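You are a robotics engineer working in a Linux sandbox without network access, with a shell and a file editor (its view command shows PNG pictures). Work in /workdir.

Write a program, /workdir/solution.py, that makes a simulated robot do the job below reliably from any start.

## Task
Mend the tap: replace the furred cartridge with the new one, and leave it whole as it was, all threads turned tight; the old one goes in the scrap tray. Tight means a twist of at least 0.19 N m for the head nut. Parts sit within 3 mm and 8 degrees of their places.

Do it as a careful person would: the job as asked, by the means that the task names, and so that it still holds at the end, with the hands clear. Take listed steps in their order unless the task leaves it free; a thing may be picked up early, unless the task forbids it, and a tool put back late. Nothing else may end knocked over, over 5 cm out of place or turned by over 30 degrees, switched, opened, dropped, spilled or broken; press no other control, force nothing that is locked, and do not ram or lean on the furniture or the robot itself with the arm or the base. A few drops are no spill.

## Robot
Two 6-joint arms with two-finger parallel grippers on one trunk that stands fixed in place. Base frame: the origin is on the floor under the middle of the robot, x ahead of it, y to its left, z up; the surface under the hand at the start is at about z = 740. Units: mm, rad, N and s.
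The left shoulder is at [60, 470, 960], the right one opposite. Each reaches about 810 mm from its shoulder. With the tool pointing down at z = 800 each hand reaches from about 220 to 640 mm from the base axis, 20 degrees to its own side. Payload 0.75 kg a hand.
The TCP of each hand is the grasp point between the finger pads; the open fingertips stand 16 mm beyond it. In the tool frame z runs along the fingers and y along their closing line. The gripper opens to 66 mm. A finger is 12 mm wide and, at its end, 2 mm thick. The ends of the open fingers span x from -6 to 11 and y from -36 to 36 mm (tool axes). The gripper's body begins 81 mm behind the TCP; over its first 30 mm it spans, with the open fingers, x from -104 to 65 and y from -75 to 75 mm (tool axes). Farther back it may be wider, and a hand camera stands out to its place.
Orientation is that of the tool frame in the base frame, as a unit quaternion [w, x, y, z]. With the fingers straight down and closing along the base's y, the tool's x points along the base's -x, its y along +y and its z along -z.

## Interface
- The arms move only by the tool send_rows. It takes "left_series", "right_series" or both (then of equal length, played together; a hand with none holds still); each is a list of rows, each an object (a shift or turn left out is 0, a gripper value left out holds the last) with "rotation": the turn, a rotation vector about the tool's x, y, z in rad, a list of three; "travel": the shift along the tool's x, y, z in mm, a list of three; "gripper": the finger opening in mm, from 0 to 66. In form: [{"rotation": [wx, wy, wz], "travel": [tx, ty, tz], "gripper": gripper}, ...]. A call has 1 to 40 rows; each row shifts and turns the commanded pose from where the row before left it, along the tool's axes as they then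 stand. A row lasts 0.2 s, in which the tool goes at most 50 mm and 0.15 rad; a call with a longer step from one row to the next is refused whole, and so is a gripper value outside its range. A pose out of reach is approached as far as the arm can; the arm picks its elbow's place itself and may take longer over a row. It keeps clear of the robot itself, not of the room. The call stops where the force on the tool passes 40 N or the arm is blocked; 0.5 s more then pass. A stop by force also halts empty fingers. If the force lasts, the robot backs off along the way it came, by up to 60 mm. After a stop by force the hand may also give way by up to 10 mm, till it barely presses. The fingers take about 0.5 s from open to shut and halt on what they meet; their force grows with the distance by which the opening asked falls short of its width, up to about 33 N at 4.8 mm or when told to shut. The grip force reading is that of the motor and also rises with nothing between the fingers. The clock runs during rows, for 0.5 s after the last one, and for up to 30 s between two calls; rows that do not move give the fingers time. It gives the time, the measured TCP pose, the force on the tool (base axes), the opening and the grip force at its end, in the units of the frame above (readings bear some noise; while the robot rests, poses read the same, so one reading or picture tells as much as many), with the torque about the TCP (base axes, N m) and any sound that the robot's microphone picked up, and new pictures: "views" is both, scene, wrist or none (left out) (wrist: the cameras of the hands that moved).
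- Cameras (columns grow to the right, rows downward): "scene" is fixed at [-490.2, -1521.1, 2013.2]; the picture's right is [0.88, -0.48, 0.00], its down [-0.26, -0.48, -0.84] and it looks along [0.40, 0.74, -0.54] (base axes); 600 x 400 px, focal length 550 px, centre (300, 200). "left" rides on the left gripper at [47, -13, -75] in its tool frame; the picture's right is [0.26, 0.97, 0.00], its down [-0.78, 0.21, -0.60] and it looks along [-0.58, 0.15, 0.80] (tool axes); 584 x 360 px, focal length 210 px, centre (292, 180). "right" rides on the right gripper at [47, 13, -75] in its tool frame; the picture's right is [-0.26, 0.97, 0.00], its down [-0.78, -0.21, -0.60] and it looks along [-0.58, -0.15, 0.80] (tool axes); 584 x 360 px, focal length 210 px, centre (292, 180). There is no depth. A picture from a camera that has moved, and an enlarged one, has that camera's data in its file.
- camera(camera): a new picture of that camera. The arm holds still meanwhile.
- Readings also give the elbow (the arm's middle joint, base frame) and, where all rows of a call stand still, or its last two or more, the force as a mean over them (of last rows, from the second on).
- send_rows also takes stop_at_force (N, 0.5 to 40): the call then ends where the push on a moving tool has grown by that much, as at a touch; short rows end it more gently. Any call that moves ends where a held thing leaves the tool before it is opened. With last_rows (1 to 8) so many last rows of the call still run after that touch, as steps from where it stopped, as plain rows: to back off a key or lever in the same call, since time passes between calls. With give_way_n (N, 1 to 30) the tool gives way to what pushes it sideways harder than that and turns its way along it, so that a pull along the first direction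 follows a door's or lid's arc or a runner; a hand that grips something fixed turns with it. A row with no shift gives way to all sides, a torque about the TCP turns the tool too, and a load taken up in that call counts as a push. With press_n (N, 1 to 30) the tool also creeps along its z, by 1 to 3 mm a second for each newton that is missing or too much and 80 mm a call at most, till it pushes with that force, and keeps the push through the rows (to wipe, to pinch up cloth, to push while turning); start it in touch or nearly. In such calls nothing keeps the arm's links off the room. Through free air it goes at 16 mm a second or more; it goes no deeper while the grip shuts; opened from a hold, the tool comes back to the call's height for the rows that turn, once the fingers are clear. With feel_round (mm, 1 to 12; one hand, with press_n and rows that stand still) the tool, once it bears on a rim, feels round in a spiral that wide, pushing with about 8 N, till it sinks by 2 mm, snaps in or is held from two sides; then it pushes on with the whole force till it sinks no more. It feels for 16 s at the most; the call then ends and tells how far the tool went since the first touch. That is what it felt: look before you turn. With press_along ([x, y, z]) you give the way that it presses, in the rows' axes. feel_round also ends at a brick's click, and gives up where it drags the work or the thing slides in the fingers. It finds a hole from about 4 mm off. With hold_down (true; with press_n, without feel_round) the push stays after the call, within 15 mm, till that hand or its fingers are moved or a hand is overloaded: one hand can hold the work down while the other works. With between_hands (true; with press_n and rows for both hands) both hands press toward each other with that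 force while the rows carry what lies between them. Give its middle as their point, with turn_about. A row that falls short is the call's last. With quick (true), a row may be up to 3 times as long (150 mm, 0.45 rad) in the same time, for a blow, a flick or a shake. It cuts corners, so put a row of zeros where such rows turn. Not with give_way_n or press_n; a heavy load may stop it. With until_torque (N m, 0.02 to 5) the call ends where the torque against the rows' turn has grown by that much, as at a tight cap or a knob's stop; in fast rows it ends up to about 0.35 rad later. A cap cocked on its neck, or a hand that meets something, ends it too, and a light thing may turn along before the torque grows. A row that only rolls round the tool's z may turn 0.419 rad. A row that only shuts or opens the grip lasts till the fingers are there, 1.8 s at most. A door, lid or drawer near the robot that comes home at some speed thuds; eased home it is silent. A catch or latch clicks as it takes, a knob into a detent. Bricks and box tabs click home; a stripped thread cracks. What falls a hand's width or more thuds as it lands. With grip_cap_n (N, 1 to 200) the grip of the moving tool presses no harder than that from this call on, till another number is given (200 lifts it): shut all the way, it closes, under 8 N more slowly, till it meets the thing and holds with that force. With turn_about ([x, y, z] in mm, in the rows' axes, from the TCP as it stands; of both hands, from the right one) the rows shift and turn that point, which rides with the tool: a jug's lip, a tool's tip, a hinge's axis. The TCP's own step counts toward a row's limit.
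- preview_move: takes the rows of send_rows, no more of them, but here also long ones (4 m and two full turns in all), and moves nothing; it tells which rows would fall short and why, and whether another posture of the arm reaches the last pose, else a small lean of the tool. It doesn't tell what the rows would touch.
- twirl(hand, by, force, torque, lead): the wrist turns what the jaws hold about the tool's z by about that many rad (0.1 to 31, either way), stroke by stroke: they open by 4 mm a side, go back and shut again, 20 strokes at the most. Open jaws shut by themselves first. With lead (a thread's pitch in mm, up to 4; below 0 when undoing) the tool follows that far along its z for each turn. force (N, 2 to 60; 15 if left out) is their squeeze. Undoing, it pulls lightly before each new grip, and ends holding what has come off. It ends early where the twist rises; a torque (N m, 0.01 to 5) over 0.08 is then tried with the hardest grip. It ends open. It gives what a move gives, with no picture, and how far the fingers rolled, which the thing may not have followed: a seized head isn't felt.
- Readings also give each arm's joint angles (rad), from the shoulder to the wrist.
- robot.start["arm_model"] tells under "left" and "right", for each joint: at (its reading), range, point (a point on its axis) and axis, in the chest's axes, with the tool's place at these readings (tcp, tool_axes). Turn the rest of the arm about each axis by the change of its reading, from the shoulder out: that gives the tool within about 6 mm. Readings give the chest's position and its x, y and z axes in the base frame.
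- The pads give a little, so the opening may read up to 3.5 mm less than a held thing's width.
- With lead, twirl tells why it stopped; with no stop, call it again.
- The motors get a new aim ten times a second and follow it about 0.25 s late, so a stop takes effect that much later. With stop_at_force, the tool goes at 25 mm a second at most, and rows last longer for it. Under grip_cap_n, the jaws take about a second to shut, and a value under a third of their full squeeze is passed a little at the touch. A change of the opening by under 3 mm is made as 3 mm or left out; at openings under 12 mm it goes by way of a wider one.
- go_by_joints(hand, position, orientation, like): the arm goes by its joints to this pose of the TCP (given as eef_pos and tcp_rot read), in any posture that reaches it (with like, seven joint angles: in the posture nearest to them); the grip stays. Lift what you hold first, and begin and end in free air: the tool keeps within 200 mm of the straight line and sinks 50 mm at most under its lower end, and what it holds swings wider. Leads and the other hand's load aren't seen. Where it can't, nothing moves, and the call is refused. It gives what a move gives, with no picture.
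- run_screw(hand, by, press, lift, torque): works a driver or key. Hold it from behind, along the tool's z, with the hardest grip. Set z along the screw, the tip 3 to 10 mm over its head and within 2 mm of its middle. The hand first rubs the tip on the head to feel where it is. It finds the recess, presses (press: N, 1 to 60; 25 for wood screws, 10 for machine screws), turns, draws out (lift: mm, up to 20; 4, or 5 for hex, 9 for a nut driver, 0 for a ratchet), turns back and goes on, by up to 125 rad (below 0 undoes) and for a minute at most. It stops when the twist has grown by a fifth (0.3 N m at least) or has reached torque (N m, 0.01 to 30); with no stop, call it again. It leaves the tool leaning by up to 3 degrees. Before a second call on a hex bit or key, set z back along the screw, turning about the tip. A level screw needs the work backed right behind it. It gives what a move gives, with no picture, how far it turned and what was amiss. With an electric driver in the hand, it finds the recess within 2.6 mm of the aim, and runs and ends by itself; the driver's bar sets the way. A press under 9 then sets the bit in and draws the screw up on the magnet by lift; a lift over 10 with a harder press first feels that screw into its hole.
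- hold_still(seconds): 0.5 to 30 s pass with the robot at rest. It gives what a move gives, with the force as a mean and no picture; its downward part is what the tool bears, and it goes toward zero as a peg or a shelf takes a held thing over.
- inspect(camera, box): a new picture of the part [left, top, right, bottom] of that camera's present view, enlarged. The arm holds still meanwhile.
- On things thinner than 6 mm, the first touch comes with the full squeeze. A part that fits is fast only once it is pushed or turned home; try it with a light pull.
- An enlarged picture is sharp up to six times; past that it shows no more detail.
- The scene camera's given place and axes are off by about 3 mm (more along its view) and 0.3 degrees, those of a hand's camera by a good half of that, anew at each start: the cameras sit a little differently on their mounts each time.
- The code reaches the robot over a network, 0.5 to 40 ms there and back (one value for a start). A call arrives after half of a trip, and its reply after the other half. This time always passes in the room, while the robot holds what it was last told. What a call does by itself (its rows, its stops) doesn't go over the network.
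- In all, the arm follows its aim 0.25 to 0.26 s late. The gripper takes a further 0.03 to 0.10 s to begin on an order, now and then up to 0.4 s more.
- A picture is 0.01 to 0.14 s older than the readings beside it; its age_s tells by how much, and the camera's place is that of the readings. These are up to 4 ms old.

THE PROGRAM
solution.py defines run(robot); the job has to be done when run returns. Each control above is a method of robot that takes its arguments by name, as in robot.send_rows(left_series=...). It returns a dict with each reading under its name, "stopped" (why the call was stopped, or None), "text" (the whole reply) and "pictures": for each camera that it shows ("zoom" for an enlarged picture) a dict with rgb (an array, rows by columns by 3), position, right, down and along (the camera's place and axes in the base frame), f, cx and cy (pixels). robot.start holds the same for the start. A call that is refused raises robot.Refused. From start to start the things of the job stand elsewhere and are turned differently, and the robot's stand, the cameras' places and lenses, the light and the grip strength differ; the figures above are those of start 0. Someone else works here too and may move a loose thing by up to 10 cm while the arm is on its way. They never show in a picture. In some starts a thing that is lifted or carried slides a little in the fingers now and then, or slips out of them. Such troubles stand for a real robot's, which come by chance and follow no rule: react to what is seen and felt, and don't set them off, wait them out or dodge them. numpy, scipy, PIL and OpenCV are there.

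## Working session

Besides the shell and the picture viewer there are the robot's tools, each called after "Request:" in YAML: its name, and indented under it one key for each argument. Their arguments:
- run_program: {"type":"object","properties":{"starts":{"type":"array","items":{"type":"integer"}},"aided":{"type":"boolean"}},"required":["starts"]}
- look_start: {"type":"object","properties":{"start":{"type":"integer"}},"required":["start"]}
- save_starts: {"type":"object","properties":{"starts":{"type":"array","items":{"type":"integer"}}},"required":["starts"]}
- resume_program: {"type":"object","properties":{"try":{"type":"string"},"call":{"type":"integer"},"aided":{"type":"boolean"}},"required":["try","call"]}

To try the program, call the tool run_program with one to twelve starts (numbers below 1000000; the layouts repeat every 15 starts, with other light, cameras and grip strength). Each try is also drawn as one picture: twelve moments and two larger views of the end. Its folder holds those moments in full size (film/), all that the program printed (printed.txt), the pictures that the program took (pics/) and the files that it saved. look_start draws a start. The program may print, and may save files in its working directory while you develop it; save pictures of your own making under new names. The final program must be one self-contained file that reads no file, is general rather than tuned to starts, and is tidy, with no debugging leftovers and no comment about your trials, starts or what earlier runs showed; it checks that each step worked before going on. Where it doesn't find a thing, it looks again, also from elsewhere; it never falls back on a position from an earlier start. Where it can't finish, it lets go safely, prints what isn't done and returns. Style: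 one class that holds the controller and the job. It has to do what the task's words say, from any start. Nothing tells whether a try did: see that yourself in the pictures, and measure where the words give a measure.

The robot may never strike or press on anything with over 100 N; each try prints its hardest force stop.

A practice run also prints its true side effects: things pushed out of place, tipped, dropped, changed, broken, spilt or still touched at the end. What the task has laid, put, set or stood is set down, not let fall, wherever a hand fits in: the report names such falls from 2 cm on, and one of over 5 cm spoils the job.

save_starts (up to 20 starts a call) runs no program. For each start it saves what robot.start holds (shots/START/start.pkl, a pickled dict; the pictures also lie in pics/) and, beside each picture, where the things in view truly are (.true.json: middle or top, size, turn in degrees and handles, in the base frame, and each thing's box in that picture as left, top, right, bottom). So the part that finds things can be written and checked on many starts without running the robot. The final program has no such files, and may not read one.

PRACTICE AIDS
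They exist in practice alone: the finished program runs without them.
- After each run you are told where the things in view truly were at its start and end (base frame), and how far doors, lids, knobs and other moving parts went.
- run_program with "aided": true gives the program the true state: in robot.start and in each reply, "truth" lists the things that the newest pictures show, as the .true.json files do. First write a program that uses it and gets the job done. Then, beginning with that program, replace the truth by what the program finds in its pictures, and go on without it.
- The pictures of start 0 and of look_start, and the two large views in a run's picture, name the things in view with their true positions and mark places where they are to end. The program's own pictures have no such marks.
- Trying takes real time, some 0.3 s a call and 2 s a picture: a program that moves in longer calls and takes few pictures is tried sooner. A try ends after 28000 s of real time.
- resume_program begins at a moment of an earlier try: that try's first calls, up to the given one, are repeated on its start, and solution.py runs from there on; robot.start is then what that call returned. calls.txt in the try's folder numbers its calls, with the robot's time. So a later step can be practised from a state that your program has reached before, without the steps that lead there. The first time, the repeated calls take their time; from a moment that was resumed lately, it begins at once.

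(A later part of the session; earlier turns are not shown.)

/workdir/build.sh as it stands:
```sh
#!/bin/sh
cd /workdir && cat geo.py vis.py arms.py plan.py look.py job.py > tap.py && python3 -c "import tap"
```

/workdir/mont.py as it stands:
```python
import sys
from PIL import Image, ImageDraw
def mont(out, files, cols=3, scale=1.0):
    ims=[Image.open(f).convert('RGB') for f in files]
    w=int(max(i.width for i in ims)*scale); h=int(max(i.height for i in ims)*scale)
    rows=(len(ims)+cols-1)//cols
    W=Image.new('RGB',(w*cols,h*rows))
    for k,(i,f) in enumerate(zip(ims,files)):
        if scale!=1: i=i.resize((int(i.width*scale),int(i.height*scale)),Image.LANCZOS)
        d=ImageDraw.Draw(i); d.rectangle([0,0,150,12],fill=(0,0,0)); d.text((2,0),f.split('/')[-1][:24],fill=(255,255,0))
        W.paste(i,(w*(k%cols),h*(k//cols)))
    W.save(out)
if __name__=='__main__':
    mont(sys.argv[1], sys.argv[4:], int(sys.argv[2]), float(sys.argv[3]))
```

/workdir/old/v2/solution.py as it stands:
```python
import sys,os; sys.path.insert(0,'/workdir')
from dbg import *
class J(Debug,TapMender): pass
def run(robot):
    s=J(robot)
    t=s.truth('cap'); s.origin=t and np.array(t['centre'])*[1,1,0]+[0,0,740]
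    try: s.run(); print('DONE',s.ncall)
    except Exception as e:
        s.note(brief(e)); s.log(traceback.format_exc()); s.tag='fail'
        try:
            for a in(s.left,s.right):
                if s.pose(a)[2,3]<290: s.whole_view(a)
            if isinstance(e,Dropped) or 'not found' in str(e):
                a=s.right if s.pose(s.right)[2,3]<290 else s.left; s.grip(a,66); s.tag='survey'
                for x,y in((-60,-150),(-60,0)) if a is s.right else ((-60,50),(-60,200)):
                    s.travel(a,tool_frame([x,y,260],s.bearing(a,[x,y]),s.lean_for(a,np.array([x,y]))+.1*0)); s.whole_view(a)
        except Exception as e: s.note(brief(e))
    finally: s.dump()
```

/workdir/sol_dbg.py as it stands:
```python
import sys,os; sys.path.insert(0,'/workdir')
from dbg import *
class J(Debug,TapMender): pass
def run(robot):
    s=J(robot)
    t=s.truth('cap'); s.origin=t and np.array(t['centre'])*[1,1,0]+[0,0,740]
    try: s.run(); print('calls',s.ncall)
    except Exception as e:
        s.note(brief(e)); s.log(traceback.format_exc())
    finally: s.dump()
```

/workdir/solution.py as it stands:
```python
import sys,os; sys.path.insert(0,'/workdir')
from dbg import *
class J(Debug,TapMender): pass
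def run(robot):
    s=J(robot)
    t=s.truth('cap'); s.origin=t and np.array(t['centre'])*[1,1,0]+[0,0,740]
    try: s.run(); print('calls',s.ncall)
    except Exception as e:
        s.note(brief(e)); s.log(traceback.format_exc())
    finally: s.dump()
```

```bash
cd /workdir; cat vis.py
```

```text
# ------------------------------------------------------------------ vision

def camera_frame(picture):
    return frame(picture["position"], np.array([picture["right"], picture["down"], picture["along"]]).T)


def project(picture, camera, points):
    local = (np.asarray(points, float) - camera[:3, 3]) @ camera[:3, :3]
    return local[..., :2] / np.maximum(local[..., 2:], 1.) * picture["f"] + [picture["cx"] - .5, picture["cy"] - .5]


def sample(picture, pixels):
    """Colours at the pixels (an array of rows by columns by 2), and which of them lie in the picture."""
    if "smooth" not in picture:
        picture["smooth"] = cv2.GaussianBlur(picture["rgb"].astype(np.float32), (0, 0), .8)
    image = picture["smooth"]
    u, v = np.moveaxis(np.clip(pixels, -9, 9999).astype(np.float32), -1, 0)
    inside = (u > 0) & (v > 0) & (u < image.shape[1] - 1) & (v < image.shape[0] - 1)
    return cv2.remap(image, u, v, cv2.INTER_LINEAR, borderMode=cv2.BORDER_REPLICATE), inside


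def ramp(x, low, high):
    return np.clip((x - low) / (high - low), 0, 1)


def warmth(c):
    return np.log((c[..., 0] + 6) / (c[..., 2] + 6))


def redness(c):
    return np.log((c[..., 0] + 6) / (c[..., 1] + 6))


def light(c):
    return (c[..., 0] + c[..., 1] + c[..., 2]) / 3 + 2


def wood(c):
    return ramp(warmth(c), .2, .45)


def blue(c):
    return ramp(warmth(c), -.1, -.3)


def bluish(c):
    return ramp(warmth(c), .08, -.2)


def red(c):
    return ramp(redness(c), .6, .8)


def grey(c):
    return ramp(np.abs(warmth(c)), .4, .22)


def cream(c):
    return grey(c) * ramp(light(c), 60, 100) * ramp(redness(c), -.16, -.08)


def contrast(inner, outer):
    return ramp(np.linalg.norm(np.log((inner + 10) / (outer + 10)), axis=-1), .12, .9)


EDGES = {
    "any": lambda i, o: .4 * contrast(i, o),
    "plate": lambda i, o: bluish(i) * wood(o) * ramp(warmth(o) - warmth(i), .3, 1.6),
    "grey": lambda i, o: grey(i) * wood(o) * ramp(warmth(o) - warmth(i), .2, .7),
    "metal": lambda i, o: grey(i) * (.4 * contrast(i, o) + .6 * wood(o) * ramp(warmth(o) - warmth(i), .2, .6)),
    "screw": lambda i, o: bluish(o) * ramp(light(i) / light(o), 1.1, 2.5) * ramp(warmth(i), -.45, -.25),
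    "hole": lambda i, o: grey(o) * ramp(light(o) / light(i), 1.1, 3.),
    "dark": lambda i, o: ramp(light(o) / light(i), 1.2, 3.),
    "dot": lambda i, o: 2 * ramp(warmth(i), -.12, -.5) * ramp(warmth(o) - warmth(i), .1, .7),
    "brass": lambda i, o: ramp(warmth(i), .25, .45) * ramp(redness(i), .35, .25) * ramp(light(i) / light(o), 1.1, 2.),
    "gold": lambda i, o: .4 * contrast(i, o) + .6 * EDGES["brass"](i, o),
    "seal": lambda i, o: ramp(np.abs(redness(i) - redness(o)), .15, .4),
    "steel": lambda i, o: .4 * contrast(i, o) + .4 * EDGES["grey"](i, o),
    "wire": lambda i, o: grey(i) * ramp(light(i) / light(o), 1.15, 2.),
    "bore": lambda i, o: EDGES["brass"](o, i),
    "cream": lambda i, o: cream(i) * contrast(i, o) * ramp(light(i) / light(o), .9, 1.1),
    "green": lambda i, o: ramp(redness(i), -.08, -.25) * ramp(redness(o) - redness(i), .1, .45),
}


def unit(v):
    return v / (np.linalg.norm(v, axis=-1, keepdims=True) + 1e-12)


def across(points, tangents, outs, eye):
    """An outline: its points, and the outward directions across it as seen from eye."""
    normals = unit(np.cross(tangents, eye - points))
    return points, normals * np.sign((normals * outs).sum(-1, keepdims=True))


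def circle(centre, radius, eye):
    angle = np.arange(.5, 8 + int(1.5 * radius)) * 2 * np.pi / (8 + int(1.5 * radius))
    outs = np.c_[np.cos(angle), np.sin(angle), 0 * angle]
    return across(np.asarray(centre, float) + radius * outs, np.cross(UP, outs), outs, eye)


def block(centre, half, height, eye, bevel=0.):
    """Outline of a block that lies on the table."""
    lines = []
    for axis, sign in ((0, 1), (0, -1), (1, 1), (1, -1)):
        out = np.eye(3)[axis] * sign
        along = np.cross(UP, out)
        edge = np.r_[centre, 0.] + out * (half[axis] - bevel)
        edge[2] = bevel if (eye - edge) @ out > bevel else height - bevel
        steps = np.arange(4 - half[1 - axis], half[1 - axis] - 3, 5.)
        points, normals = across(edge + steps[:, None] * along, along, out, eye)
        lines.append((points + bevel * normals, normals))
    return map(np.vstack, zip(*lines))


def stand(foot, axis):
    """A frame with its origin at foot and its z along axis."""
    x = unit(np.cross(np.eye(3)[np.abs(axis).argmin()], axis))
    return frame(foot, np.array([x, np.cross(axis, x), axis]).T)


def lathe(drums, pose, eye):
    """Outlines of a stack of drums (bottom, top, radius, edge kinds of its side and of its ends) along pose's z."""
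    eye, found = apply(inverse(pose), eye), []
    for bottom, top, radius, side, end in drums:
        if abs(pose[2, 2]) > .85:  # upright, a shiny side only mirrors the table and a seal hardly shows
            side, end = {"steel": ("any", end), "gold": ("any", end), "seal": (None, None)}.get(side, (side, end))
        near, far = (top, bottom) if eye[2] > top else (bottom, top)
        if end:
            found.append((end if abs(eye[2] - far) > top - bottom else side or end, *circle(UP * near, radius, eye)))
        if side and np.hypot(*eye[:2]) > radius:
            found.append((side, *circle(UP * far, radius, eye)))
            heights = np.arange(bottom + 1.5, top, 4.)[:, None] * UP
            for turn in np.arccos(radius / np.hypot(*eye[:2])) * np.array([1, -1]):
                out = rotm(UP * turn) @ unit(eye * [1, 1, 0])
                found.append((side, *across(heights + radius * out, UP, out, eye)))
    out = []
    for kind, points, normals in found:
        rays = (points + .3 * normals)[:, None] + unit(eye - points)[:, None] * np.arange(1., 100.)[:, None]
        height, radial = rays[..., 2], np.hypot(rays[..., 0], rays[..., 1])
        inside = [(height > bottom) & (height < top) & (radial < radius - .2) for bottom, top, radius, *_ in drums]
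        seen = ~np.any(inside, (0, 2))
        out.append((kind, apply(pose, points[seen]), normals[seen] @ pose[:3, :3].T))
    return out


def coil(pose, eye):
    """Outline of both edges of the spring's wire on the side towards the eye; seen from its end, of the end turn."""
    eye = apply(inverse(pose), eye)
    if abs(unit(eye)[2]) > .8:
        turn, height = np.linspace(-3, 3, 20), np.full(20, 21.1 if eye[2] > 0 else .9)
    else:
        turn, height = (each.ravel() for each in np.meshgrid(np.linspace(-1, 1, 7), 3.3 + 3.85 * np.arange(5)))
        height = height + .61 * turn
    angle = np.arctan2(eye[1], eye[0]) + turn
    outs = np.c_[np.cos(angle), np.sin(angle), 0 * angle]
    points, normals = across(7.8 * outs + height[:, None] * UP, np.cross(UP, outs), UP + outs, eye)
    normals = np.vstack([normals, -normals])
    return "wire", apply(pose, np.vstack([points, points]) + .9 * normals), normals @ pose[:3, :3].T


def behind_fingers(points, eye, tool, gap):
    rays = apply(inverse(tool), eye + unit(points - eye)[:, None] * np.arange(10., 130., 1.5)[:, None])
    x, y, back = np.abs(rays[..., 0] - 3), np.abs(rays[..., 1]) - gap / 2, 19 - rays[..., 2]
    before = np.arange(10., 130., 1.5) < np.linalg.norm(points - eye, axis=1)[:, None]
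    return (before & (back > 0) & (x < 5 + .1 * back + .1 * y) & (y > .05 * back) & (y < 3 + .7 * back)).any(1)


def behind_posts(points, eye, posts):
    x, y, z = np.linspace(points, eye, 60).T[..., None]
    return ((np.hypot(x - posts[:, 0], y - posts[:, 1]) < posts[:, 2] - 2) & (z > posts[:, 3]) & (z < posts[:, 4])).any((1, 2))


def find_edges(picture, camera, kind, points, normals, reach):
    """Looks up to reach mm across an outline for its edge: points, image places, directions and errors."""
    scale = picture["f"] / np.linalg.norm(points - camera[:3, 3], axis=1).mean()
    span, w = int(reach * scale) + 1, 3 if scale > 1.5 else 2
    pixels = project(picture, camera, points)
    along = project(picture, camera, points + .1 * np.cross(normals, unit(points - camera[:3, 3]))) - pixels
    normal = unit(along[:, ::-1] * [1, -1])
    normal *= np.sign(((project(picture, camera, points + .1 * normals) - pixels) * normal).sum(1))[:, None]
    colours, inside = sample(picture, pixels[:, None] + normal[:, None] * np.arange(-span - w - 1, span + w + 2)[:, None])
    n, rows = 2 * span + 1, np.arange(len(points))
    inner = (colours[:, :n] + colours[:, 1:n + 1]) / 2
    outer = (colours[:, -n - 1:-1] + colours[:, -n:]) / 2
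    change = unit(inner - outer)
    slope = ((colours[:, w:w + n] - colours[:, w + 2:w + 2 + n]) * change).sum(-1)
    score = EDGES[kind](inner, outer) * inside[:, :n] * inside[:, -n:]
    best = (np.sqrt(score) * np.maximum(slope, 0)).argmax(1)
    near = colours[rows[:, None], best[:, None] + np.arange(2 * w + 3)]
    slope = np.maximum((-np.diff(near, axis=1) * change[rows, best][:, None]).sum(-1), 0)
    slope = np.maximum(slope - .3 * slope.max(1, keepdims=True), 0)
    offset = best - span + slope @ (np.arange(2 * w + 2) - w - .5) / (slope.sum(1) + 1e-9)
    ok = score[rows, best] > .1
    places = (pixels + normal * offset[:, None] - [picture["cx"] - .5, picture["cy"] - .5]) / picture["f"]
    error = np.hypot(.15 * scale, .25) / picture["f"] * (2 if kind in ("any", "gold", "steel", "wire") else 1)
    return points[ok], places[ok], normal[ok], np.full(ok.sum(), error)


def motion(pivot, step):
    """The rigid motion that shifts by step[:3] and turns about the pivot by step[3:]."""
    rot = rotm(step[3:])
    return frame(pivot + step[:3] - rot @ pivot, rot)


def evidence(picture, camera, outlines, pivot, steps, width):
    """For each step of the thing, how much of its outlines then lies within width mm of fitting edges."""
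    turns, total = Rotation.from_rotvec(steps[:, 3:]).as_matrix().transpose(0, 2, 1), np.zeros(len(steps))
    for kind, points, normals in outlines:
        (inner, here), (outer, there) = (
            sample(picture, project(picture, camera, (points + way * normals - pivot) @ turns + (pivot + steps[:, :3])[:, None]))
            for way in (-width, width))
        total += (EDGES[kind](inner, outer) * here * there).sum(1)
    return total


def rough_step(picture, camera, lines, pivot, spread, around, chance):
    """The step near the one given that lays most of the lines on fitting edges, by ever finer random trials."""
    belief, draws = np.linalg.inv(spread), chance.multivariate_normal(np.zeros(6), spread, 7000) * 1.4
    steps = around + np.vstack([np.zeros(6), draws[:3000]])
    for k, (width, shrink) in enumerate(((4., .4), (2.5, .2), (1.8, .1), (1.2, .04), (.8, 0.))):
        score = evidence(picture, camera, lines, pivot, steps, width) - .2 * (steps @ belief * steps).sum(1)
        best = steps[np.argsort(-score)[:20]]
        steps = np.vstack([best, np.repeat(best, 40, 0) + shrink * draws[3000 + 800 * k:][:800]])
    return steps[0]


def area(pixels):
    return cv2.contourArea(cv2.convexHull(pixels.astype(np.float32))) if len(pixels) > 2 else 0.


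def refine(picture, camera, outlines, pivot, spread, step, reaches):
    """Improves the step by the edges found within ever smaller reaches of the outlines, and rates the result."""
    belief, information, good = np.linalg.inv(spread), np.zeros((6, 6)), []
    for reach in reaches:
        view = inverse(motion(pivot, step)) @ camera
        lines = outlines(view)
        if not lines:
            break
        points, places, normals, errors = map(np.concatenate, zip(*(find_edges(picture, view, *line, reach) for line in lines)))
        loose = 2 * max(1., reach / 1.5, reach - 1.5)
        for _ in range(4):
            moved = apply(motion(pivot, step), points)
            local = (moved - camera[:3, 3]) @ camera[:3, :3]
            flat = local[:, :2] / local[:, 2:]
            miss = ((flat - places) * normals).sum(1) / errors
            pull = np.c_[normals, -(flat * normals).sum(1)] @ camera[:3, :3].T / (local[:, 2] * errors)[:, None]
            jacobian = np.c_[pull, np.cross(moved - pivot - step[:3], pull)]
            weight = (loose * (1 + (miss / loose) ** 2)) ** -2
            information = jacobian.T @ (jacobian * weight[:, None])
            step = step - np.linalg.solve(information + belief, jacobian.T @ (weight * miss) + belief @ step)
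        good = places[np.abs(miss) < 2] * picture["f"]
    telling = [line for line in lines if line[0] != "any"]
    supports = [evidence(picture, camera, [line], pivot, step[None], .8)[0] for line in telling]
    support, unseen = sum(supports), [line[0] for line, each in zip(telling, supports) if each < .15 * len(line[1])]
    in_view = sum(sample(picture, project(picture, view, line[1])[None])[1].sum() for line in lines)
    return SimpleNamespace(step=step, motion=motion(pivot, step), spread=np.linalg.inv(information + belief),
                           good=len(good), extent=area(good), whole=len(good) / (in_view + 5), unseen=unseen,
                           share=support / (sum(len(line[1]) for line in telling) + 5),
                           score=len(good) + 1.5 * support, surprise=np.sqrt(step @ belief @ step))


def fit(picture, camera, outlines, pivot, spread, chance, rounds=1):
    """Lays outlines(camera) on the picture's edges by a step about the pivot that has the prior covariance spread."""
    def seen_from(view):
        return [outline for outline in outlines(view) if len(outline[1])]

    fits, around = [], np.zeros(6)
    for k in range(rounds):
        step = rough_step(picture, camera, seen_from(camera), pivot, spread * (.3 if k % 2 else 1), around * (k % 2), chance)
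        for wide in ((), (7., 4.))[:rounds]:
            fits.append(refine(picture, camera, seen_from, pivot, spread, step, wide + (2.5, 1.5, 1., 1.)))
        best = max(fits, key=lambda found: found.score)
        around = best.step
    return best


def streaks(picture, camera, pose, drum):
    """How much the light varies round a drum's side in streaks along its axis, as it does on shiny metal."""
    eye, (bottom, top, radius) = apply(inverse(pose), camera[:3, 3]), drum[:3]
    angle, z = np.meshgrid(np.arctan2(eye[1], eye[0]) + np.linspace(-1, 1, 41), np.linspace(bottom + 5, top - 5, 12))
    side = apply(pose, np.dstack([radius * np.cos(angle), radius * np.sin(angle), z]))
    colours = sample(picture, project(picture, camera, side))[0]
    return np.abs(np.diff(np.log(light(colours) + 8).mean(0))).sum()


def top_view(picture, camera, low, high, height, cell):
    """The picture as seen from straight above on a level plane; rows run along x, columns along y."""
    x, y = np.meshgrid(np.arange(low[0], high[0], cell), np.arange(low[1], high[1], cell), indexing="ij")
    return sample(picture, project(picture, camera, np.dstack([x, y, np.full(x.shape, height)])))


def correlate(image, kernel):
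    return cv2.filter2D(image.astype(np.float32), -1, kernel.astype(np.float32), borderType=cv2.BORDER_CONSTANT)


def blob(image):
    return cv2.GaussianBlur(image, (0, 0), 3.5) - cv2.GaussianBlur(image, (0, 0), 12)


def large_areas(mask):
    """Those parts of a mask that are too wide to be a part of the tap."""
    solid = cv2.morphologyEx(mask.astype(np.uint8), cv2.MORPH_CLOSE, np.ones((3, 3)))
    wide = cv2.morphologyEx(solid, cv2.MORPH_OPEN, cv2.getStructuringElement(cv2.MORPH_ELLIPSE, (33, 33)))
    return cv2.dilate(wide, np.ones((3, 3))) > 0


def slab_scores(picture, camera, colour, half, turn, height, low, high, cell=2.5):
    """For each place on the table, how well a coloured rectangle on bare wood fits there."""
    colours, inside = top_view(picture, camera, low, high, height, cell)
    x, y = np.mgrid[-110:110.1:cell, -110:110.1:cell]
    beyond = (np.abs(np.dstack([x, y]) @ rotm(UP * turn)[:2, :2]) - half).max(-1)
    slab, margin = beyond < 0, (beyond >= 0) & (beyond < 20)
    own, bare = colour(colours) * inside, wood(colours) * (1 - colour(colours)) * inside
    return (correlate(own, 1. * slab - margin) + correlate(bare, .3 * margin - .5 * slab)) / slab.sum()


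def peak(score, low, cell=2.5):
    return low + cell * np.array(np.unravel_index(score.argmax(), score.shape))
```

```bash
cd /workdir; ./build.sh && cp tap.py solution.py && cp tap.py old/tap_049.py && md5sum solution.py
```

```text
94783061755820331e6a07878cb01233  solution.py
```

Request:
run_program:
  starts: [300,301,302,303,304,305,306,307,308,309,310,311]

```text
start 300: the program ran to its end; ended at 694 s after 513 calls; force stops 0; side effects: none; picture: runs/049_start300/film.png
truly, at the start (base frame, mm): new cartridge middle [446.0, -225.0, 789.0], turned -90.0 degrees; head nut middle [396.0, -90.0, 871.0], turned -90.0 degrees; push cap middle [396.0, -90.0, 904.0], turned -90.0 degrees; scrap top [393.0, 121.0, 744.0], turned -94.0 degrees; scrap tray middle [393.0, 121.0, 755.0], turned -94.0 degrees; leaflet middle [591.0, -19.0, 873.0], turned -88.0 degrees
truly, at the end (base frame, mm): head nut middle [396.0, -90.0, 871.0], turned -20.0 degrees; push cap middle [396.0, -90.0, 904.0], turned -96.0 degrees; furred cartridge middle [394.0, 120.0, 789.0], turned -121.0 degrees; scrap top [393.0, 121.0, 744.0], turned -94.0 degrees; blue tube middle [270.0, -510.0, 743.0]; blue connector middle [398.0, -474.0, 748.0], turned -90.0 degrees; scrap tray middle [393.0, 121.0, 755.0], turned -94.0 degrees; blue connector middle [398.0, -546.0, 748.0], turned -90.0 degrees; pink connector middle [398.0, -604.0, 748.0], turned -90.0 degrees
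The tap is mended.

start 301: the program ran to its end; ended at 712 s after 545 calls; force stops 0; side effects: none; picture: runs/049_start301/film.png
truly, at the start (base frame, mm): new cartridge middle [496.0, -175.0, 789.0], turned -90.0 degrees; head nut middle [446.0, -40.0, 871.0], turned -90.0 degrees; push cap middle [446.0, -40.0, 904.0], turned -90.0 degrees; scrap top [401.0, 134.0, 744.0], turned -57.0 degrees; scrap tray middle [401.0, 134.0, 755.0], turned -57.0 degrees; leaflet middle [690.0, -10.0, 873.0], turned -84.0 degrees
truly, at the end (base frame, mm): return spring middle [447.0, -40.0, 896.0], turned -76.0 degrees; head nut middle [446.0, -40.0, 871.0], turned -74.0 degrees; push cap middle [446.0, -40.0, 904.0], turned -94.0 degrees; furred cartridge middle [405.0, 131.0, 789.0], turned -110.0 degrees; scrap top [401.0, 134.0, 744.0], turned -57.0 degrees; blue tube middle [320.0, -460.0, 743.0]; blue connector middle [448.0, -424.0, 748.0], turned -90.0 degrees; scrap tray middle [401.0, 134.0, 755.0], turned -57.0 degrees; blue connector middle [448.0, -496.0, 748.0], turned -90.0 degrees; pink connector middle [448.0, -554.0, 748.0], turned -90.0 degrees
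The tap is mended.

start 302: the program ran to its end; ended at 751 s after 535 calls; force stops 0; side effects: none; picture: runs/049_start302/film.png
truly, at the start (base frame, mm): new cartridge middle [446.0, -125.0, 789.0], turned -90.0 degrees; head nut middle [396.0, 10.0, 871.0], turned -90.0 degrees; push cap middle [396.0, 10.0, 904.0], turned -90.0 degrees; scrap top [358.0, 209.0, 744.0], turned -87.0 degrees; scrap tray middle [358.0, 209.0, 755.0], turned -87.0 degrees; leaflet middle [624.0, 89.0, 873.0], turned -86.0 degrees
truly, at the end (base frame, mm): head nut middle [396.0, 10.0, 871.0], turned -56.0 degrees; push cap middle [396.0, 10.0, 904.0], turned -90.0 degrees; furred cartridge middle [358.0, 209.0, 789.0], turned -80.0 degrees; scrap top [358.0, 209.0, 744.0], turned -87.0 degrees; blue tube middle [270.0, -410.0, 743.0]; blue connector middle [398.0, -374.0, 748.0], turned -90.0 degrees; scrap tray middle [358.0, 209.0, 755.0], turned -87.0 degrees; blue connector middle [398.0, -446.0, 748.0], turned -90.0 degrees; pink connector middle [398.0, -504.0, 748.0], turned -90.0 degrees
Trouble: the new cartridge has slid in the fingers.
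The tap is mended.

start 303: the program ran to its end; ended at 762 s after 577 calls; force stops 0; side effects: none; picture: runs/049_start303/film.png
truly, at the start (base frame, mm): new cartridge middle [446.0, -125.0, 789.0], turned -90.0 degrees; head nut middle [396.0, 10.0, 871.0], turned -90.0 degrees; push cap middle [396.0, 10.0, 904.0], turned -90.0 degrees; scrap top [345.0, 162.0, 744.0], turned -90.0 degrees; scrap tray middle [345.0, 162.0, 755.0], turned -90.0 degrees; leaflet middle [661.0, 43.0, 873.0], turned -102.0 degrees; blue connector middle [398.0, -374.0, 748.0], turned -90.0 degrees
truly, at the end (base frame, mm): head nut middle [396.0, 10.0, 871.0], turned -18.0 degrees; push cap middle [396.0, 10.0, 904.0], turned -89.0 degrees; furred cartridge middle [345.0, 161.0, 789.0], turned -84.0 degrees; scrap top [346.0, 162.0, 744.0], turned -90.0 degrees; blue tube middle [270.0, -410.0, 743.0]; blue connector middle [398.0, -374.0, 748.0], turned -90.0 degrees; blue connector middle [398.0, -446.0, 748.0], turned -90.0 degrees; scrap tray middle [346.0, 162.0, 755.0], turned -90.0 degrees; pink connector middle [398.0, -504.0, 748.0], turned -90.0 degrees
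The tap is mended.

start 304: the program ran to its end; ended at 743 s after 530 calls; force stops 0; side effects: none; picture: runs/049_start304/film.png
truly, at the start (base frame, mm): new cartridge middle [446.0, -175.0, 789.0], turned -90.0 degrees; head nut middle [396.0, -40.0, 871.0], turned -90.0 degrees; push cap middle [396.0, -40.0, 904.0], turned -90.0 degrees; scrap top [414.0, 162.0, 744.0], turned -109.0 degrees; leaflet middle [619.0, -127.0, 873.0], turned -88.0 degrees; scrap tray middle [414.0, 162.0, 755.0], turned -109.0 degrees; blue connector middle [398.0, -424.0, 748.0], turned -90.0 degrees; blue tube middle [270.0, -460.0, 743.0]
truly, at the end (base frame, mm): head nut middle [396.0, -40.0, 871.0], turned -56.0 degrees; push cap middle [396.0, -40.0, 904.0], turned -47.0 degrees; furred cartridge middle [417.0, 159.0, 789.0], turned -75.0 degrees; scrap top [414.0, 162.0, 744.0], turned -109.0 degrees; blue tube middle [270.0, -460.0, 743.0]; blue connector middle [398.0, -424.0, 748.0], turned -90.0 degrees; scrap tray middle [414.0, 162.0, 755.0], turned -109.0 degrees; blue connector middle [398.0, -496.0, 748.0], turned -90.0 degrees; pink connector middle [398.0, -554.0, 748.0], turned -90.0 degrees
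Trouble: the cap is not where it was.
The tap is mended.

start 305: the program ran to its end; ended at 1310 s after 739 calls; force stops 7, the hardest at 45 N; side effects: none; picture: runs/049_start305/film.png
truly, at the start (base frame, mm): new cartridge middle [446.0, -175.0, 789.0], turned -90.0 degrees; head nut middle [396.0, -40.0, 871.0], turned -90.0 degrees; push cap middle [396.0, -40.0, 904.0], turned -90.0 degrees; scrap top [377.0, 161.0, 744.0], turned -114.0 degrees; scrap tray middle [377.0, 161.0, 755.0], turned -114.0 degrees; leaflet middle [651.0, -150.0, 873.0], turned -108.0 degrees; blue connector middle [398.0, -424.0, 748.0], turned -90.0 degrees; blue tube middle [270.0, -460.0, 743.0]; blue connector middle [398.0, -496.0, 748.0], turned -90.0 degrees
truly, at the end (base frame, mm): new cartridge middle [396.0, -40.0, 871.0], turned -104.0 degrees; return spring middle [241.0, -159.0, 749.0], turned 177.0 degrees; head nut middle [396.0, -40.0, 872.0], turned 121.0 degrees; push cap middle [327.0, -197.0, 758.0], turned -67.0 degrees; furred cartridge middle [376.0, 160.0, 789.0], turned -106.0 degrees; scrap top [377.0, 161.0, 744.0], turned -114.0 degrees; blue tube middle [270.0, -460.0, 743.0]; blue connector middle [398.0, -424.0, 748.0], turned -90.0 degrees; scrap tray middle [377.0, 161.0, 755.0], turned -114.0 degrees; blue connector middle [398.0, -496.0, 748.0], turned -90.0 degrees; pink connector middle [398.0, -554.0, 748.0], turned -90.0 degrees
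Trouble: the nut slipped out of the fingers.
Trouble: the right arm was stopped (stopped in row 11 (right hand): the force on the tool passed its limit at 41 N (the readings are from after the stop); the commanded pose is now the measured one).
Trouble: the right arm was stopped (stopped in row 8 (right hand): the force on the tool passed its limit at 44 N (the readings are from after the stop); the commanded pose is now the measured one).
Trouble: the right arm was stopped (stopped in row 8 (right hand): the force on the tool passed its limit at 45 N (the readings are from after the stop); the commanded pose is now the measured one).
Trouble: the right arm was stopped (stopped in row 8 (right hand): the force on the tool passed its limit at 41 N (the readings are from after the stop); the commanded pose is now the measured one).
Trouble: the right arm was stopped (stopped in row 8 (right hand): the force on the tool passed its limit at 44 N (the readings are from after the stop); the commanded pose is now the measured one).
Trouble: the right arm was stopped (stopped in row 8 (right hand): the force on the tool passed its limit at 42 N (the readings are from after the stop); the commanded pose is now the measured one).
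Trouble: the right arm was stopped (stopped in row 8 (right hand): the force on the tool passed its limit at 40 N (the readings are from after the stop); the commanded pose is now the measured one).
Trouble: the nut is not where it was.
Trouble: the right arm was stopped (out of reach).
Trouble: the right arm was stopped (out of reach).
Trouble: the right arm was stopped (out of reach).
Trouble: the right arm was stopped (out of reach).
Trouble: the left arm was stopped (out of reach).
Trouble: the right arm was stopped (out of reach).
Trouble: the left arm was stopped (out of reach).
Trouble: the right arm was stopped (out of reach).
Not done: fit the spring; feel the spring; fit the cap.

start 306: the program ran to its end; ended at 708 s after 550 calls; force stops 0; side effects: none; picture: runs/049_start306/film.png
truly, at the start (base frame, mm): new cartridge middle [496.0, -175.0, 789.0], turned -90.0 degrees; head nut middle [446.0, -40.0, 871.0], turned -90.0 degrees; push cap middle [446.0, -40.0, 904.0], turned -90.0 degrees; scrap top [481.0, 167.0, 744.0], turned -98.0 degrees; scrap tray middle [481.0, 167.0, 755.0], turned -98.0 degrees; leaflet middle [705.0, -52.0, 873.0], turned -89.0 degrees
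truly, at the end (base frame, mm): head nut middle [446.0, -40.0, 871.0], turned -97.0 degrees; push cap middle [446.0, -40.0, 904.0], turned -95.0 degrees; furred cartridge middle [484.0, 163.0, 789.0], turned -86.0 degrees; scrap top [481.0, 167.0, 744.0], turned -98.0 degrees; blue tube middle [320.0, -460.0, 743.0]; blue connector middle [448.0, -424.0, 748.0], turned -90.0 degrees; blue connector middle [448.0, -496.0, 748.0], turned -90.0 degrees; scrap tray middle [481.0, 167.0, 755.0], turned -98.0 degrees; pink connector middle [448.0, -554.0, 748.0], turned -90.0 degrees
The tap is mended.

start 307: the program ran to its end; ended at 723 s after 545 calls; force stops 0; side effects: none; picture: runs/049_start307/film.png
truly, at the start (base frame, mm): new cartridge middle [496.0, -225.0, 789.0], turned -90.0 degrees; head nut middle [446.0, -90.0, 871.0], turned -90.0 degrees; push cap middle [446.0, -90.0, 904.0], turned -90.0 degrees; scrap top [445.0, 129.0, 744.0], turned -94.0 degrees; scrap tray middle [445.0, 129.0, 755.0], turned -94.0 degrees
truly, at the end (base frame, mm): head nut middle [446.0, -90.0, 871.0], turned -42.0 degrees; push cap middle [446.0, -90.0, 904.0], turned -91.0 degrees; furred cartridge middle [445.0, 129.0, 789.0], turned -119.0 degrees; scrap top [445.0, 129.0, 744.0], turned -94.0 degrees; blue tube middle [320.0, -510.0, 743.0]; blue connector middle [448.0, -474.0, 748.0], turned -90.0 degrees; scrap tray middle [445.0, 129.0, 755.0], turned -94.0 degrees; blue connector middle [448.0, -546.0, 748.0], turned -90.0 degrees; pink connector middle [448.0, -604.0, 748.0], turned -90.0 degrees
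The tap is mended.

start 308: the program ran to its end; ended at 678 s after 500 calls; force stops 0; side effects: none; picture: runs/049_start308/film.png
truly, at the start (base frame, mm): new cartridge middle [446.0, -225.0, 789.0], turned -90.0 degrees; head nut middle [396.0, -90.0, 871.0], turned -90.0 degrees; push cap middle [396.0, -90.0, 904.0], turned -90.0 degrees; scrap top [399.0, 80.0, 744.0], turned -96.0 degrees; scrap tray middle [399.0, 80.0, 755.0], turned -96.0 degrees; leaflet middle [600.0, -177.0, 873.0], turned -88.0 degrees
truly, at the end (base frame, mm): new cartridge middle [396.0, -90.0, 871.0], turned -103.0 degrees; thrust ring middle [397.0, -90.0, 877.0], turned -148.0 degrees; head nut middle [396.0, -90.0, 871.0], turned -58.0 degrees; push cap middle [396.0, -90.0, 904.0], turned -94.0 degrees; furred cartridge middle [400.0, 75.0, 789.0], turned -109.0 degrees; scrap top [400.0, 80.0, 744.0], turned -96.0 degrees; blue tube middle [270.0, -510.0, 743.0]; blue connector middle [398.0, -474.0, 748.0], turned -90.0 degrees; blue connector middle [398.0, -546.0, 748.0], turned -90.0 degrees; scrap tray middle [400.0, 80.0, 755.0], turned -96.0 degrees; leaflet middle [600.0, -177.0, 873.0], turned -88.0 degrees; pink connector middle [398.0, -604.0, 748.0], turned -90.0 degrees
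The tap is mended.

start 309: the program ran to its end; ended at 738 s after 519 calls; force stops 0; side effects: none; picture: runs/049_start309/film.png
truly, at the start (base frame, mm): new cartridge middle [446.0, -75.0, 789.0], turned -90.0 degrees; head nut middle [396.0, 60.0, 871.0], turned -90.0 degrees; push cap middle [396.0, 60.0, 904.0], turned -90.0 degrees; scrap top [312.0, 262.0, 744.0], turned -90.0 degrees; scrap tray middle [312.0, 262.0, 755.0], turned -90.0 degrees; leaflet middle [617.0, 57.0, 873.0], turned -90.0 degrees; blue connector middle [398.0, -324.0, 748.0], turned -90.0 degrees
truly, at the end (base frame, mm): head nut middle [396.0, 60.0, 871.0], turned -52.0 degrees; push cap middle [396.0, 60.0, 904.0], turned -90.0 degrees; furred cartridge middle [314.0, 262.0, 789.0], turned -77.0 degrees; scrap top [312.0, 262.0, 744.0], turned -90.0 degrees; blue tube middle [270.0, -360.0, 743.0]; scrap tray middle [312.0, 262.0, 755.0], turned -90.0 degrees; blue connector middle [398.0, -324.0, 748.0], turned -90.0 degrees; blue connector middle [398.0, -396.0, 748.0], turned -90.0 degrees; pink connector middle [398.0, -454.0, 748.0], turned -90.0 degrees
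The tap is mended.

start 310: the program ran to its end; ended at 698 s after 493 calls; force stops 0; side effects: none; picture: runs/049_start310/film.png
truly, at the start (base frame, mm): new cartridge middle [496.0, -225.0, 789.0], turned -90.0 degrees; head nut middle [446.0, -90.0, 871.0], turned -90.0 degrees; push cap middle [446.0, -90.0, 904.0], turned -90.0 degrees; scrap top [410.0, 117.0, 744.0], turned -112.0 degrees; scrap tray middle [410.0, 117.0, 755.0], turned -112.0 degrees
truly, at the end (base frame, mm): head nut middle [446.0, -90.0, 871.0], turned -44.0 degrees; push cap middle [446.0, -90.0, 904.0], turned -103.0 degrees; furred cartridge middle [409.0, 118.0, 789.0], turned -123.0 degrees; scrap top [410.0, 117.0, 744.0], turned -112.0 degrees; blue tube middle [320.0, -510.0, 743.0]; blue connector middle [448.0, -474.0, 748.0], turned -90.0 degrees; scrap tray middle [410.0, 117.0, 755.0], turned -112.0 degrees; blue connector middle [448.0, -546.0, 748.0], turned -90.0 degrees; pink connector middle [448.0, -604.0, 748.0], turned -90.0 degrees
Trouble: the cap slipped out of the fingers.
The tap is mended.

start 311: the program ran to its end; ended at 685 s after 493 calls; force stops 0; side effects: none; picture: runs/049_start311/film.png
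truly, at the start (base frame, mm): new cartridge middle [446.0, -175.0, 789.0], turned -90.0 degrees; head nut middle [396.0, -40.0, 871.0], turned -90.0 degrees; push cap middle [396.0, -40.0, 904.0], turned -90.0 degrees; scrap top [350.0, 154.0, 744.0], turned -100.0 degrees; scrap tray middle [350.0, 154.0, 755.0], turned -100.0 degrees; leaflet middle [621.0, -120.0, 873.0], turned -99.0 degrees; blue connector middle [398.0, -424.0, 748.0], turned -90.0 degrees; blue tube middle [270.0, -460.0, 743.0]
truly, at the end (base frame, mm): return spring middle [395.0, -41.0, 896.0], turned -59.0 degrees; head nut middle [396.0, -40.0, 871.0], turned -59.0 degrees; push cap middle [396.0, -40.0, 904.0], turned -79.0 degrees; furred cartridge middle [352.0, 150.0, 789.0], turned -97.0 degrees; scrap top [350.0, 154.0, 744.0], turned -100.0 degrees; blue tube middle [270.0, -460.0, 743.0]; blue connector middle [398.0, -424.0, 748.0], turned -90.0 degrees; scrap tray middle [350.0, 154.0, 755.0], turned -100.0 degrees; blue connector middle [398.0, -496.0, 748.0], turned -90.0 degrees; pink connector middle [398.0, -554.0, 748.0], turned -90.0 degrees
The tap is mended.
```

View /workdir/runs/049_start305/film.png

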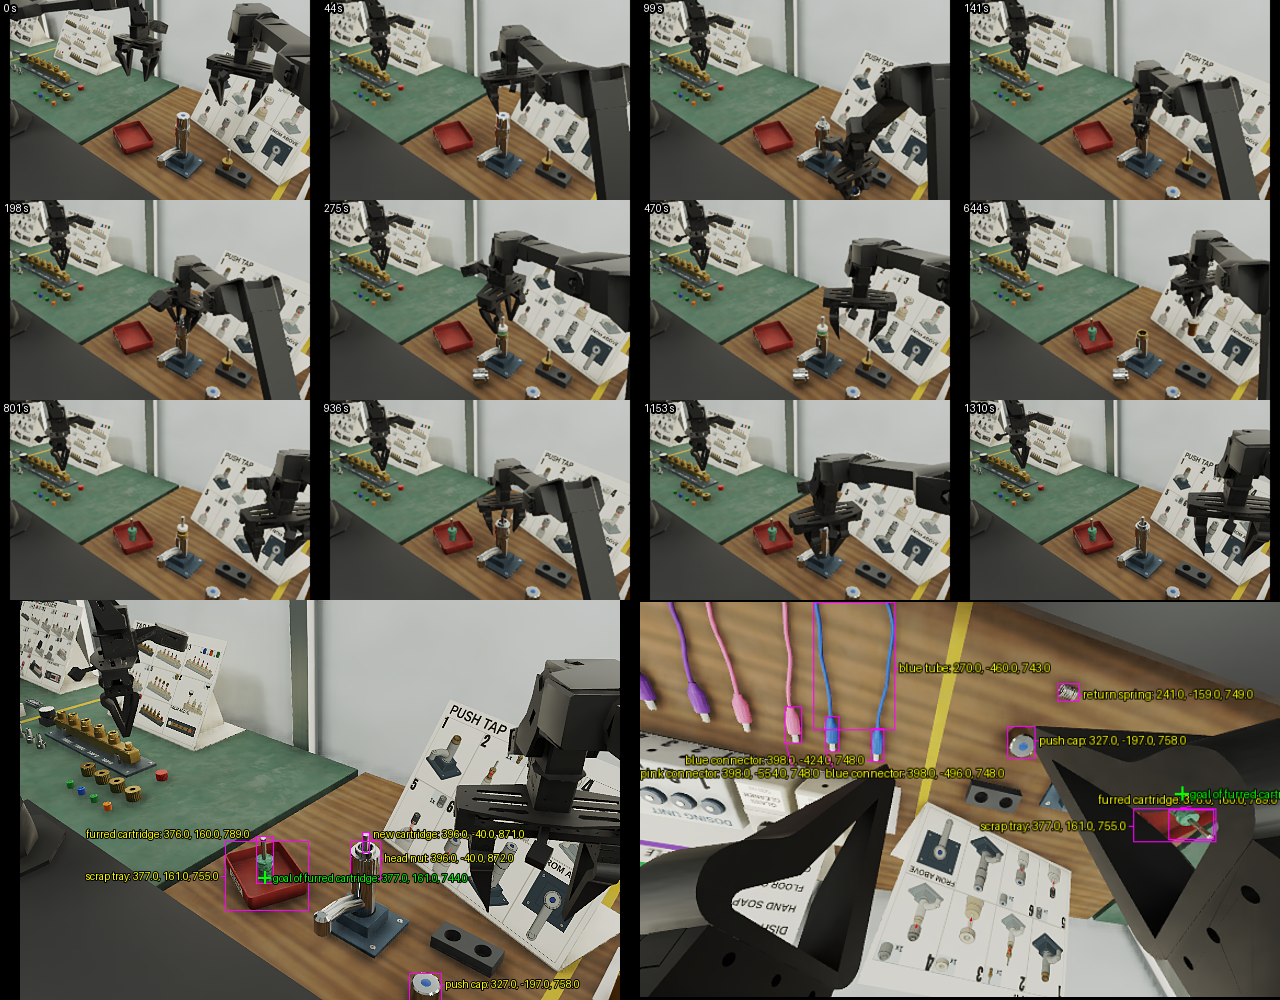

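```bash
cd /workdir; cp tap.py old/final_049.py; cp sol_dbg.py solution.py; ls runs/049_start305; ls runs/049_start305/pics | wc -l
```

```text
calls.txt
film
film.png
pics
printed.txt
solution.py
252
```

Request:
run_program:
  starts: [305]
  aided: true

```text
start 305: the program ran to its end; ended at 685 s after 516 calls; force stops 0; side effects: none; picture: runs/050_start305/film.png
truly, at the start (base frame, mm): new cartridge middle [446.0, -175.0, 789.0], turned -90.0 degrees; head nut middle [396.0, -40.0, 871.0], turned -90.0 degrees; push cap middle [396.0, -40.0, 904.0], turned -90.0 degrees; scrap top [377.0, 161.0, 744.0], turned -114.0 degrees; scrap tray middle [377.0, 161.0, 755.0], turned -114.0 degrees; leaflet middle [651.0, -150.0, 873.0], turned -108.0 degrees; blue connector middle [398.0, -424.0, 748.0], turned -90.0 degrees; blue tube middle [270.0, -460.0, 743.0]; blue connector middle [398.0, -496.0, 748.0], turned -90.0 degrees
truly, at the end (base frame, mm): head nut middle [396.0, -40.0, 871.0], turned -22.0 degrees; push cap middle [396.0, -40.0, 904.0], turned -59.0 degrees; furred cartridge middle [378.0, 158.0, 789.0], turned -105.0 degrees; scrap top [377.0, 161.0, 744.0], turned -114.0 degrees; blue tube middle [270.0, -460.0, 743.0]; blue connector middle [398.0, -424.0, 748.0], turned -90.0 degrees; scrap tray middle [377.0, 161.0, 755.0], turned -114.0 degrees; blue connector middle [398.0, -496.0, 748.0], turned -90.0 degrees; pink connector middle [398.0, -554.0, 748.0], turned -90.0 degrees
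#60 at_cap r=1.66 step=[ 9.  -3.7 -0.8] [0. 0. 0.] at [ -61. -160.   18.] ax [ 0. -0. 10.]
#258 held_old r=1.16 step=[ -3.7   0.  -12.1] [-0. -2.  0.] at [-15. 201.  79.] ax [-0.  0. 10.]
The tap is mended.
calls 516
```

```bash
cd /workdir/runs/049_start305; wc calls.txt; head -5 calls.txt | cut -c1-300; grep -n -i "stop\|reach" calls.txt | cut -c1-200 | head -40; ls pics | head -20; ls pics | tr '\n' ' ' | sed 's/[0-9]*_[a-z]*.json //g'
```

```text
  739  2956 15995 calls.txt
1 2.3 s send_rows
2 5.8 s send_rows
3 5.9 s inspect
4 11.0 s send_rows
5 11.0 s inspect
000_left.json
000_left.png
000_right.json
000_right.png
000_scene.json
000_scene.png
004_zoom.json
004_zoom.png
007_zoom.json
007_zoom.png
009_zoom.json
009_zoom.png
012_zoom.json
012_zoom.png
014_zoom.json
014_zoom.png
017_zoom.json
017_zoom.png
019_zoom.json
019_zoom.png
000_left.png 000_right.png 000_scene.png 004_zoom.png 007_zoom.png 009_zoom.png 012_zoom.png 014_zoom.png 017_zoom.png 019_zoom.png 023_left.png 027_zoom.png 030_zoom.png 032_zoom.png 035_zoom.png 037_zoom.png 040_zoom.png 042_zoom.png 047_zoom.png 048_zoom.png 055_zoom.png 059_zoom.png 074_zoom.png 080_zoom.png 081_zoom.png 157_zoom.png 158_zoom.png 171_zoom.png 180_zoom.png 181_right.png 182_zoom.png 183_zoom.png 185_zoom.png 186_zoom.png 190_zoom.png 191_zoom.png 193_right.png 194_zoom.png 195_zoom.png 196_zoom.png 198_zoom.png 201_zoom.png 202_right.png 203_zoom.png 204_zoom.png 206_zoom.png 207_zoom.png 211_zoom.png 212_right.png 213_zoom.png 214_zoom.png 215_zoom.png 216_zoom.png 220_zoom.png 221_right.png 222_zoom.png 223_zoom.png 225_zoom.png 226_zoom.png 230_zoom.png 231_zoom.png 232_right.png 233_zoom.png 234_zoom.png 235_zoom.png 236_zoom.png 240_zoom.png 241_right.png 242_zoom.png 243_zoom.png 247_zoom.png 248_right.png 249_zoom.png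 250_zoom.png 251_zoom.png 252_zoom.png 257_zoom.png 258_zoom.png 285_zoom.png 288_zoom.png 291_zoom.png 292_zoom.png 293_zoom.png 327_zoom.png 328_zoom.png 335_zoom.png 336_zoom.png 344_zoom.png 347_left.png 349_zoom.png 363_zoom.png 367_left.png 372_zoom.png 373_zoom.png 382_zoom.png 387_zoom.png 388_zoom.png 410_zoom.png 411_zoom.png 417_zoom.png 483_zoom.png 492_zoom.png 493_right.png 494_zoom.png 495_zoom.png 496_zoom.png 498_zoom.png 502_zoom.png 525_zoom.png 529_zoom.png 545_zoom.png 548_zoom.png 558_zoom.png 562_zoom.png 563_zoom.png 598_zoom.png 599_zoom.png 602_zoom.png 603_zoom.png 666_zoom.png 667_zoom.png 674_zoom.png 694_zoom.png 716_zoom.png 732_zoom.png 758_zoom.png 
```

```bash
cd /workdir/runs/049_start305; python3 ../../mont.py /tmp/m.png 3 0.75 pics/171_zoom.png pics/181_right.png pics/417_zoom.png pics/483_zoom.png pics/492_zoom.png pics/493_right.png pics/502_zoom.png pics/525_zoom.png pics/674_zoom.png pics/694_zoom.png pics/716_zoom.png pics/758_zoom.png; awk '{printf "%s:%s%s ", $1,$2,($4=="send_rows"?"":"["$4"]")}' calls.txt | tr ' ' '\n' | sed -n '385,500p' | tr '\n' ' '; cat pics/417_zoom.json; cat ../../tr.py; cat ../../sol_res.py
```

```text
385:697.7 386:698.5 387:699.2 388:701.3 389:702.0 390:702.8 391:703.5 392:705.6 393:706.4 394:707.1 395:707.9 396:710.0 397:710.8 398:711.5 399:712.2 400:714.4 401:715.1 402:715.8 403:716.5 404:718.7 405:719.4 406:720.1 407:721.0 408:725.8 409:730.6 410:736.5 411:739.7 412:743.3 413:746.6 414:747.4 415:748.1 416:748.8 417:749.5 418:750.4 419:751.1 420:751.8 421:752.5 422:753.3 423:754.0 424:754.7 425:755.5 426:756.3 427:757.0 428:757.9 429:760.1 430:762.6 431:766.0 432:769.8 433:770.5 434:770.5[inspect] 435:771.5 436:772.2 437:773.0 438:773.7 439:778.5 440:782.0 441:783.6 442:784.3 443:784.3[inspect] 444:785.5[camera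] 445:785.5[inspect] 446:792.5[inspect] 447:800.7[inspect] 448:809.0[inspect] 449:818.4 450:822.1 451:822.9 452:822.9[inspect] 453:825.3 454:826.0 455:826.8 456:827.5 457:828.2 458:828.9 459:829.7 460:830.5 461:831.2 462:831.9 463:832.6 464:833.4 465:834.1 466:834.8 467:835.8 468:836.5 469:837.2 470:837.9 471:838.6 472:840.1 473:843.0 474:843.0[inspect] 475:848.4 476:849.6 477:853.7 478:853.8[inspect] 479:855.9 480:856.6 481:857.3 482:858.1 483:858.8 484:859.5 485:860.2 486:861.0 487:861.7 488:862.6 489:865.0 490:869.4 491:870.7 492:873.9 493:875.1 494:875.1[inspect] 495:876.9 496:877.6 497:877.6[inspect] 498:880.1 499:880.8 500:881.6 {"position": [246.9, 16.2, 873.8], "right": [0.8753, 0.473, 0.1012], "down": [0.2201, -0.5757, 0.7875], "along": [0.4307, -0.6669, -0.608], "f": 401.3, "cx": 311.1, "cy": 342.8, "age_s": 0.036}import sys,pickle,numpy as np
sys.path.insert(0,'/workdir'); from tap import *
np.set_printoptions(precision=2,suppress=True,linewidth=200)
d=pickle.load(open(f'runs/{sys.argv[1]}/trace.pkl','rb')); a,b=map(int,sys.argv[2:4])
for t in d['trace']:
    if a<=t['n']<=b and t['control']=='send_rows':
        side='left' if 'left_series' in t['kw'] else 'right'; arm=d[side]; q=t['q'+side[0]]; T=true_tool(arm,q,t['x'+side[0]])[0]; c=t['c'+side[0]]
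        txt=[l for l in t['r']['text'].split('\n') if 'reach' in l or 'stopped' in l.lower() or 'heard' in l]
        print(t['n'],side[0],len(t['kw'][side+'_series']),T[:3,3].round().astype(int),np.array(attitude(T)),'q',q,'dc %.2f'%np.abs(c-q).max(),'Fz',t['r'][side+'_wrist_force'][2],'g',t['r'][side+'_finger_gap'],' '.join(txt)[:int(sys.argv[4]) if len(sys.argv)>4 else 150])
import sys,os; sys.path.insert(0,'/workdir')
from dbg import *
RUN,N,LIMIT=json.load(open('/workdir/res.json'))
class J(Debug,TapMender):
    def attempt(s,a):
        if s.ncall>N+LIMIT: raise RuntimeError('enough')
        super().attempt(a)
def run(robot):
    s=J.resume(robot,RUN,N)
    for a in s.arms: a.__dict__.setdefault('barred',[])
    try: s.run(); print('calls',s.ncall)
    except Exception as e:
        s.note(brief(e)); s.log(traceback.format_exc())
    finally: s.dump()
```

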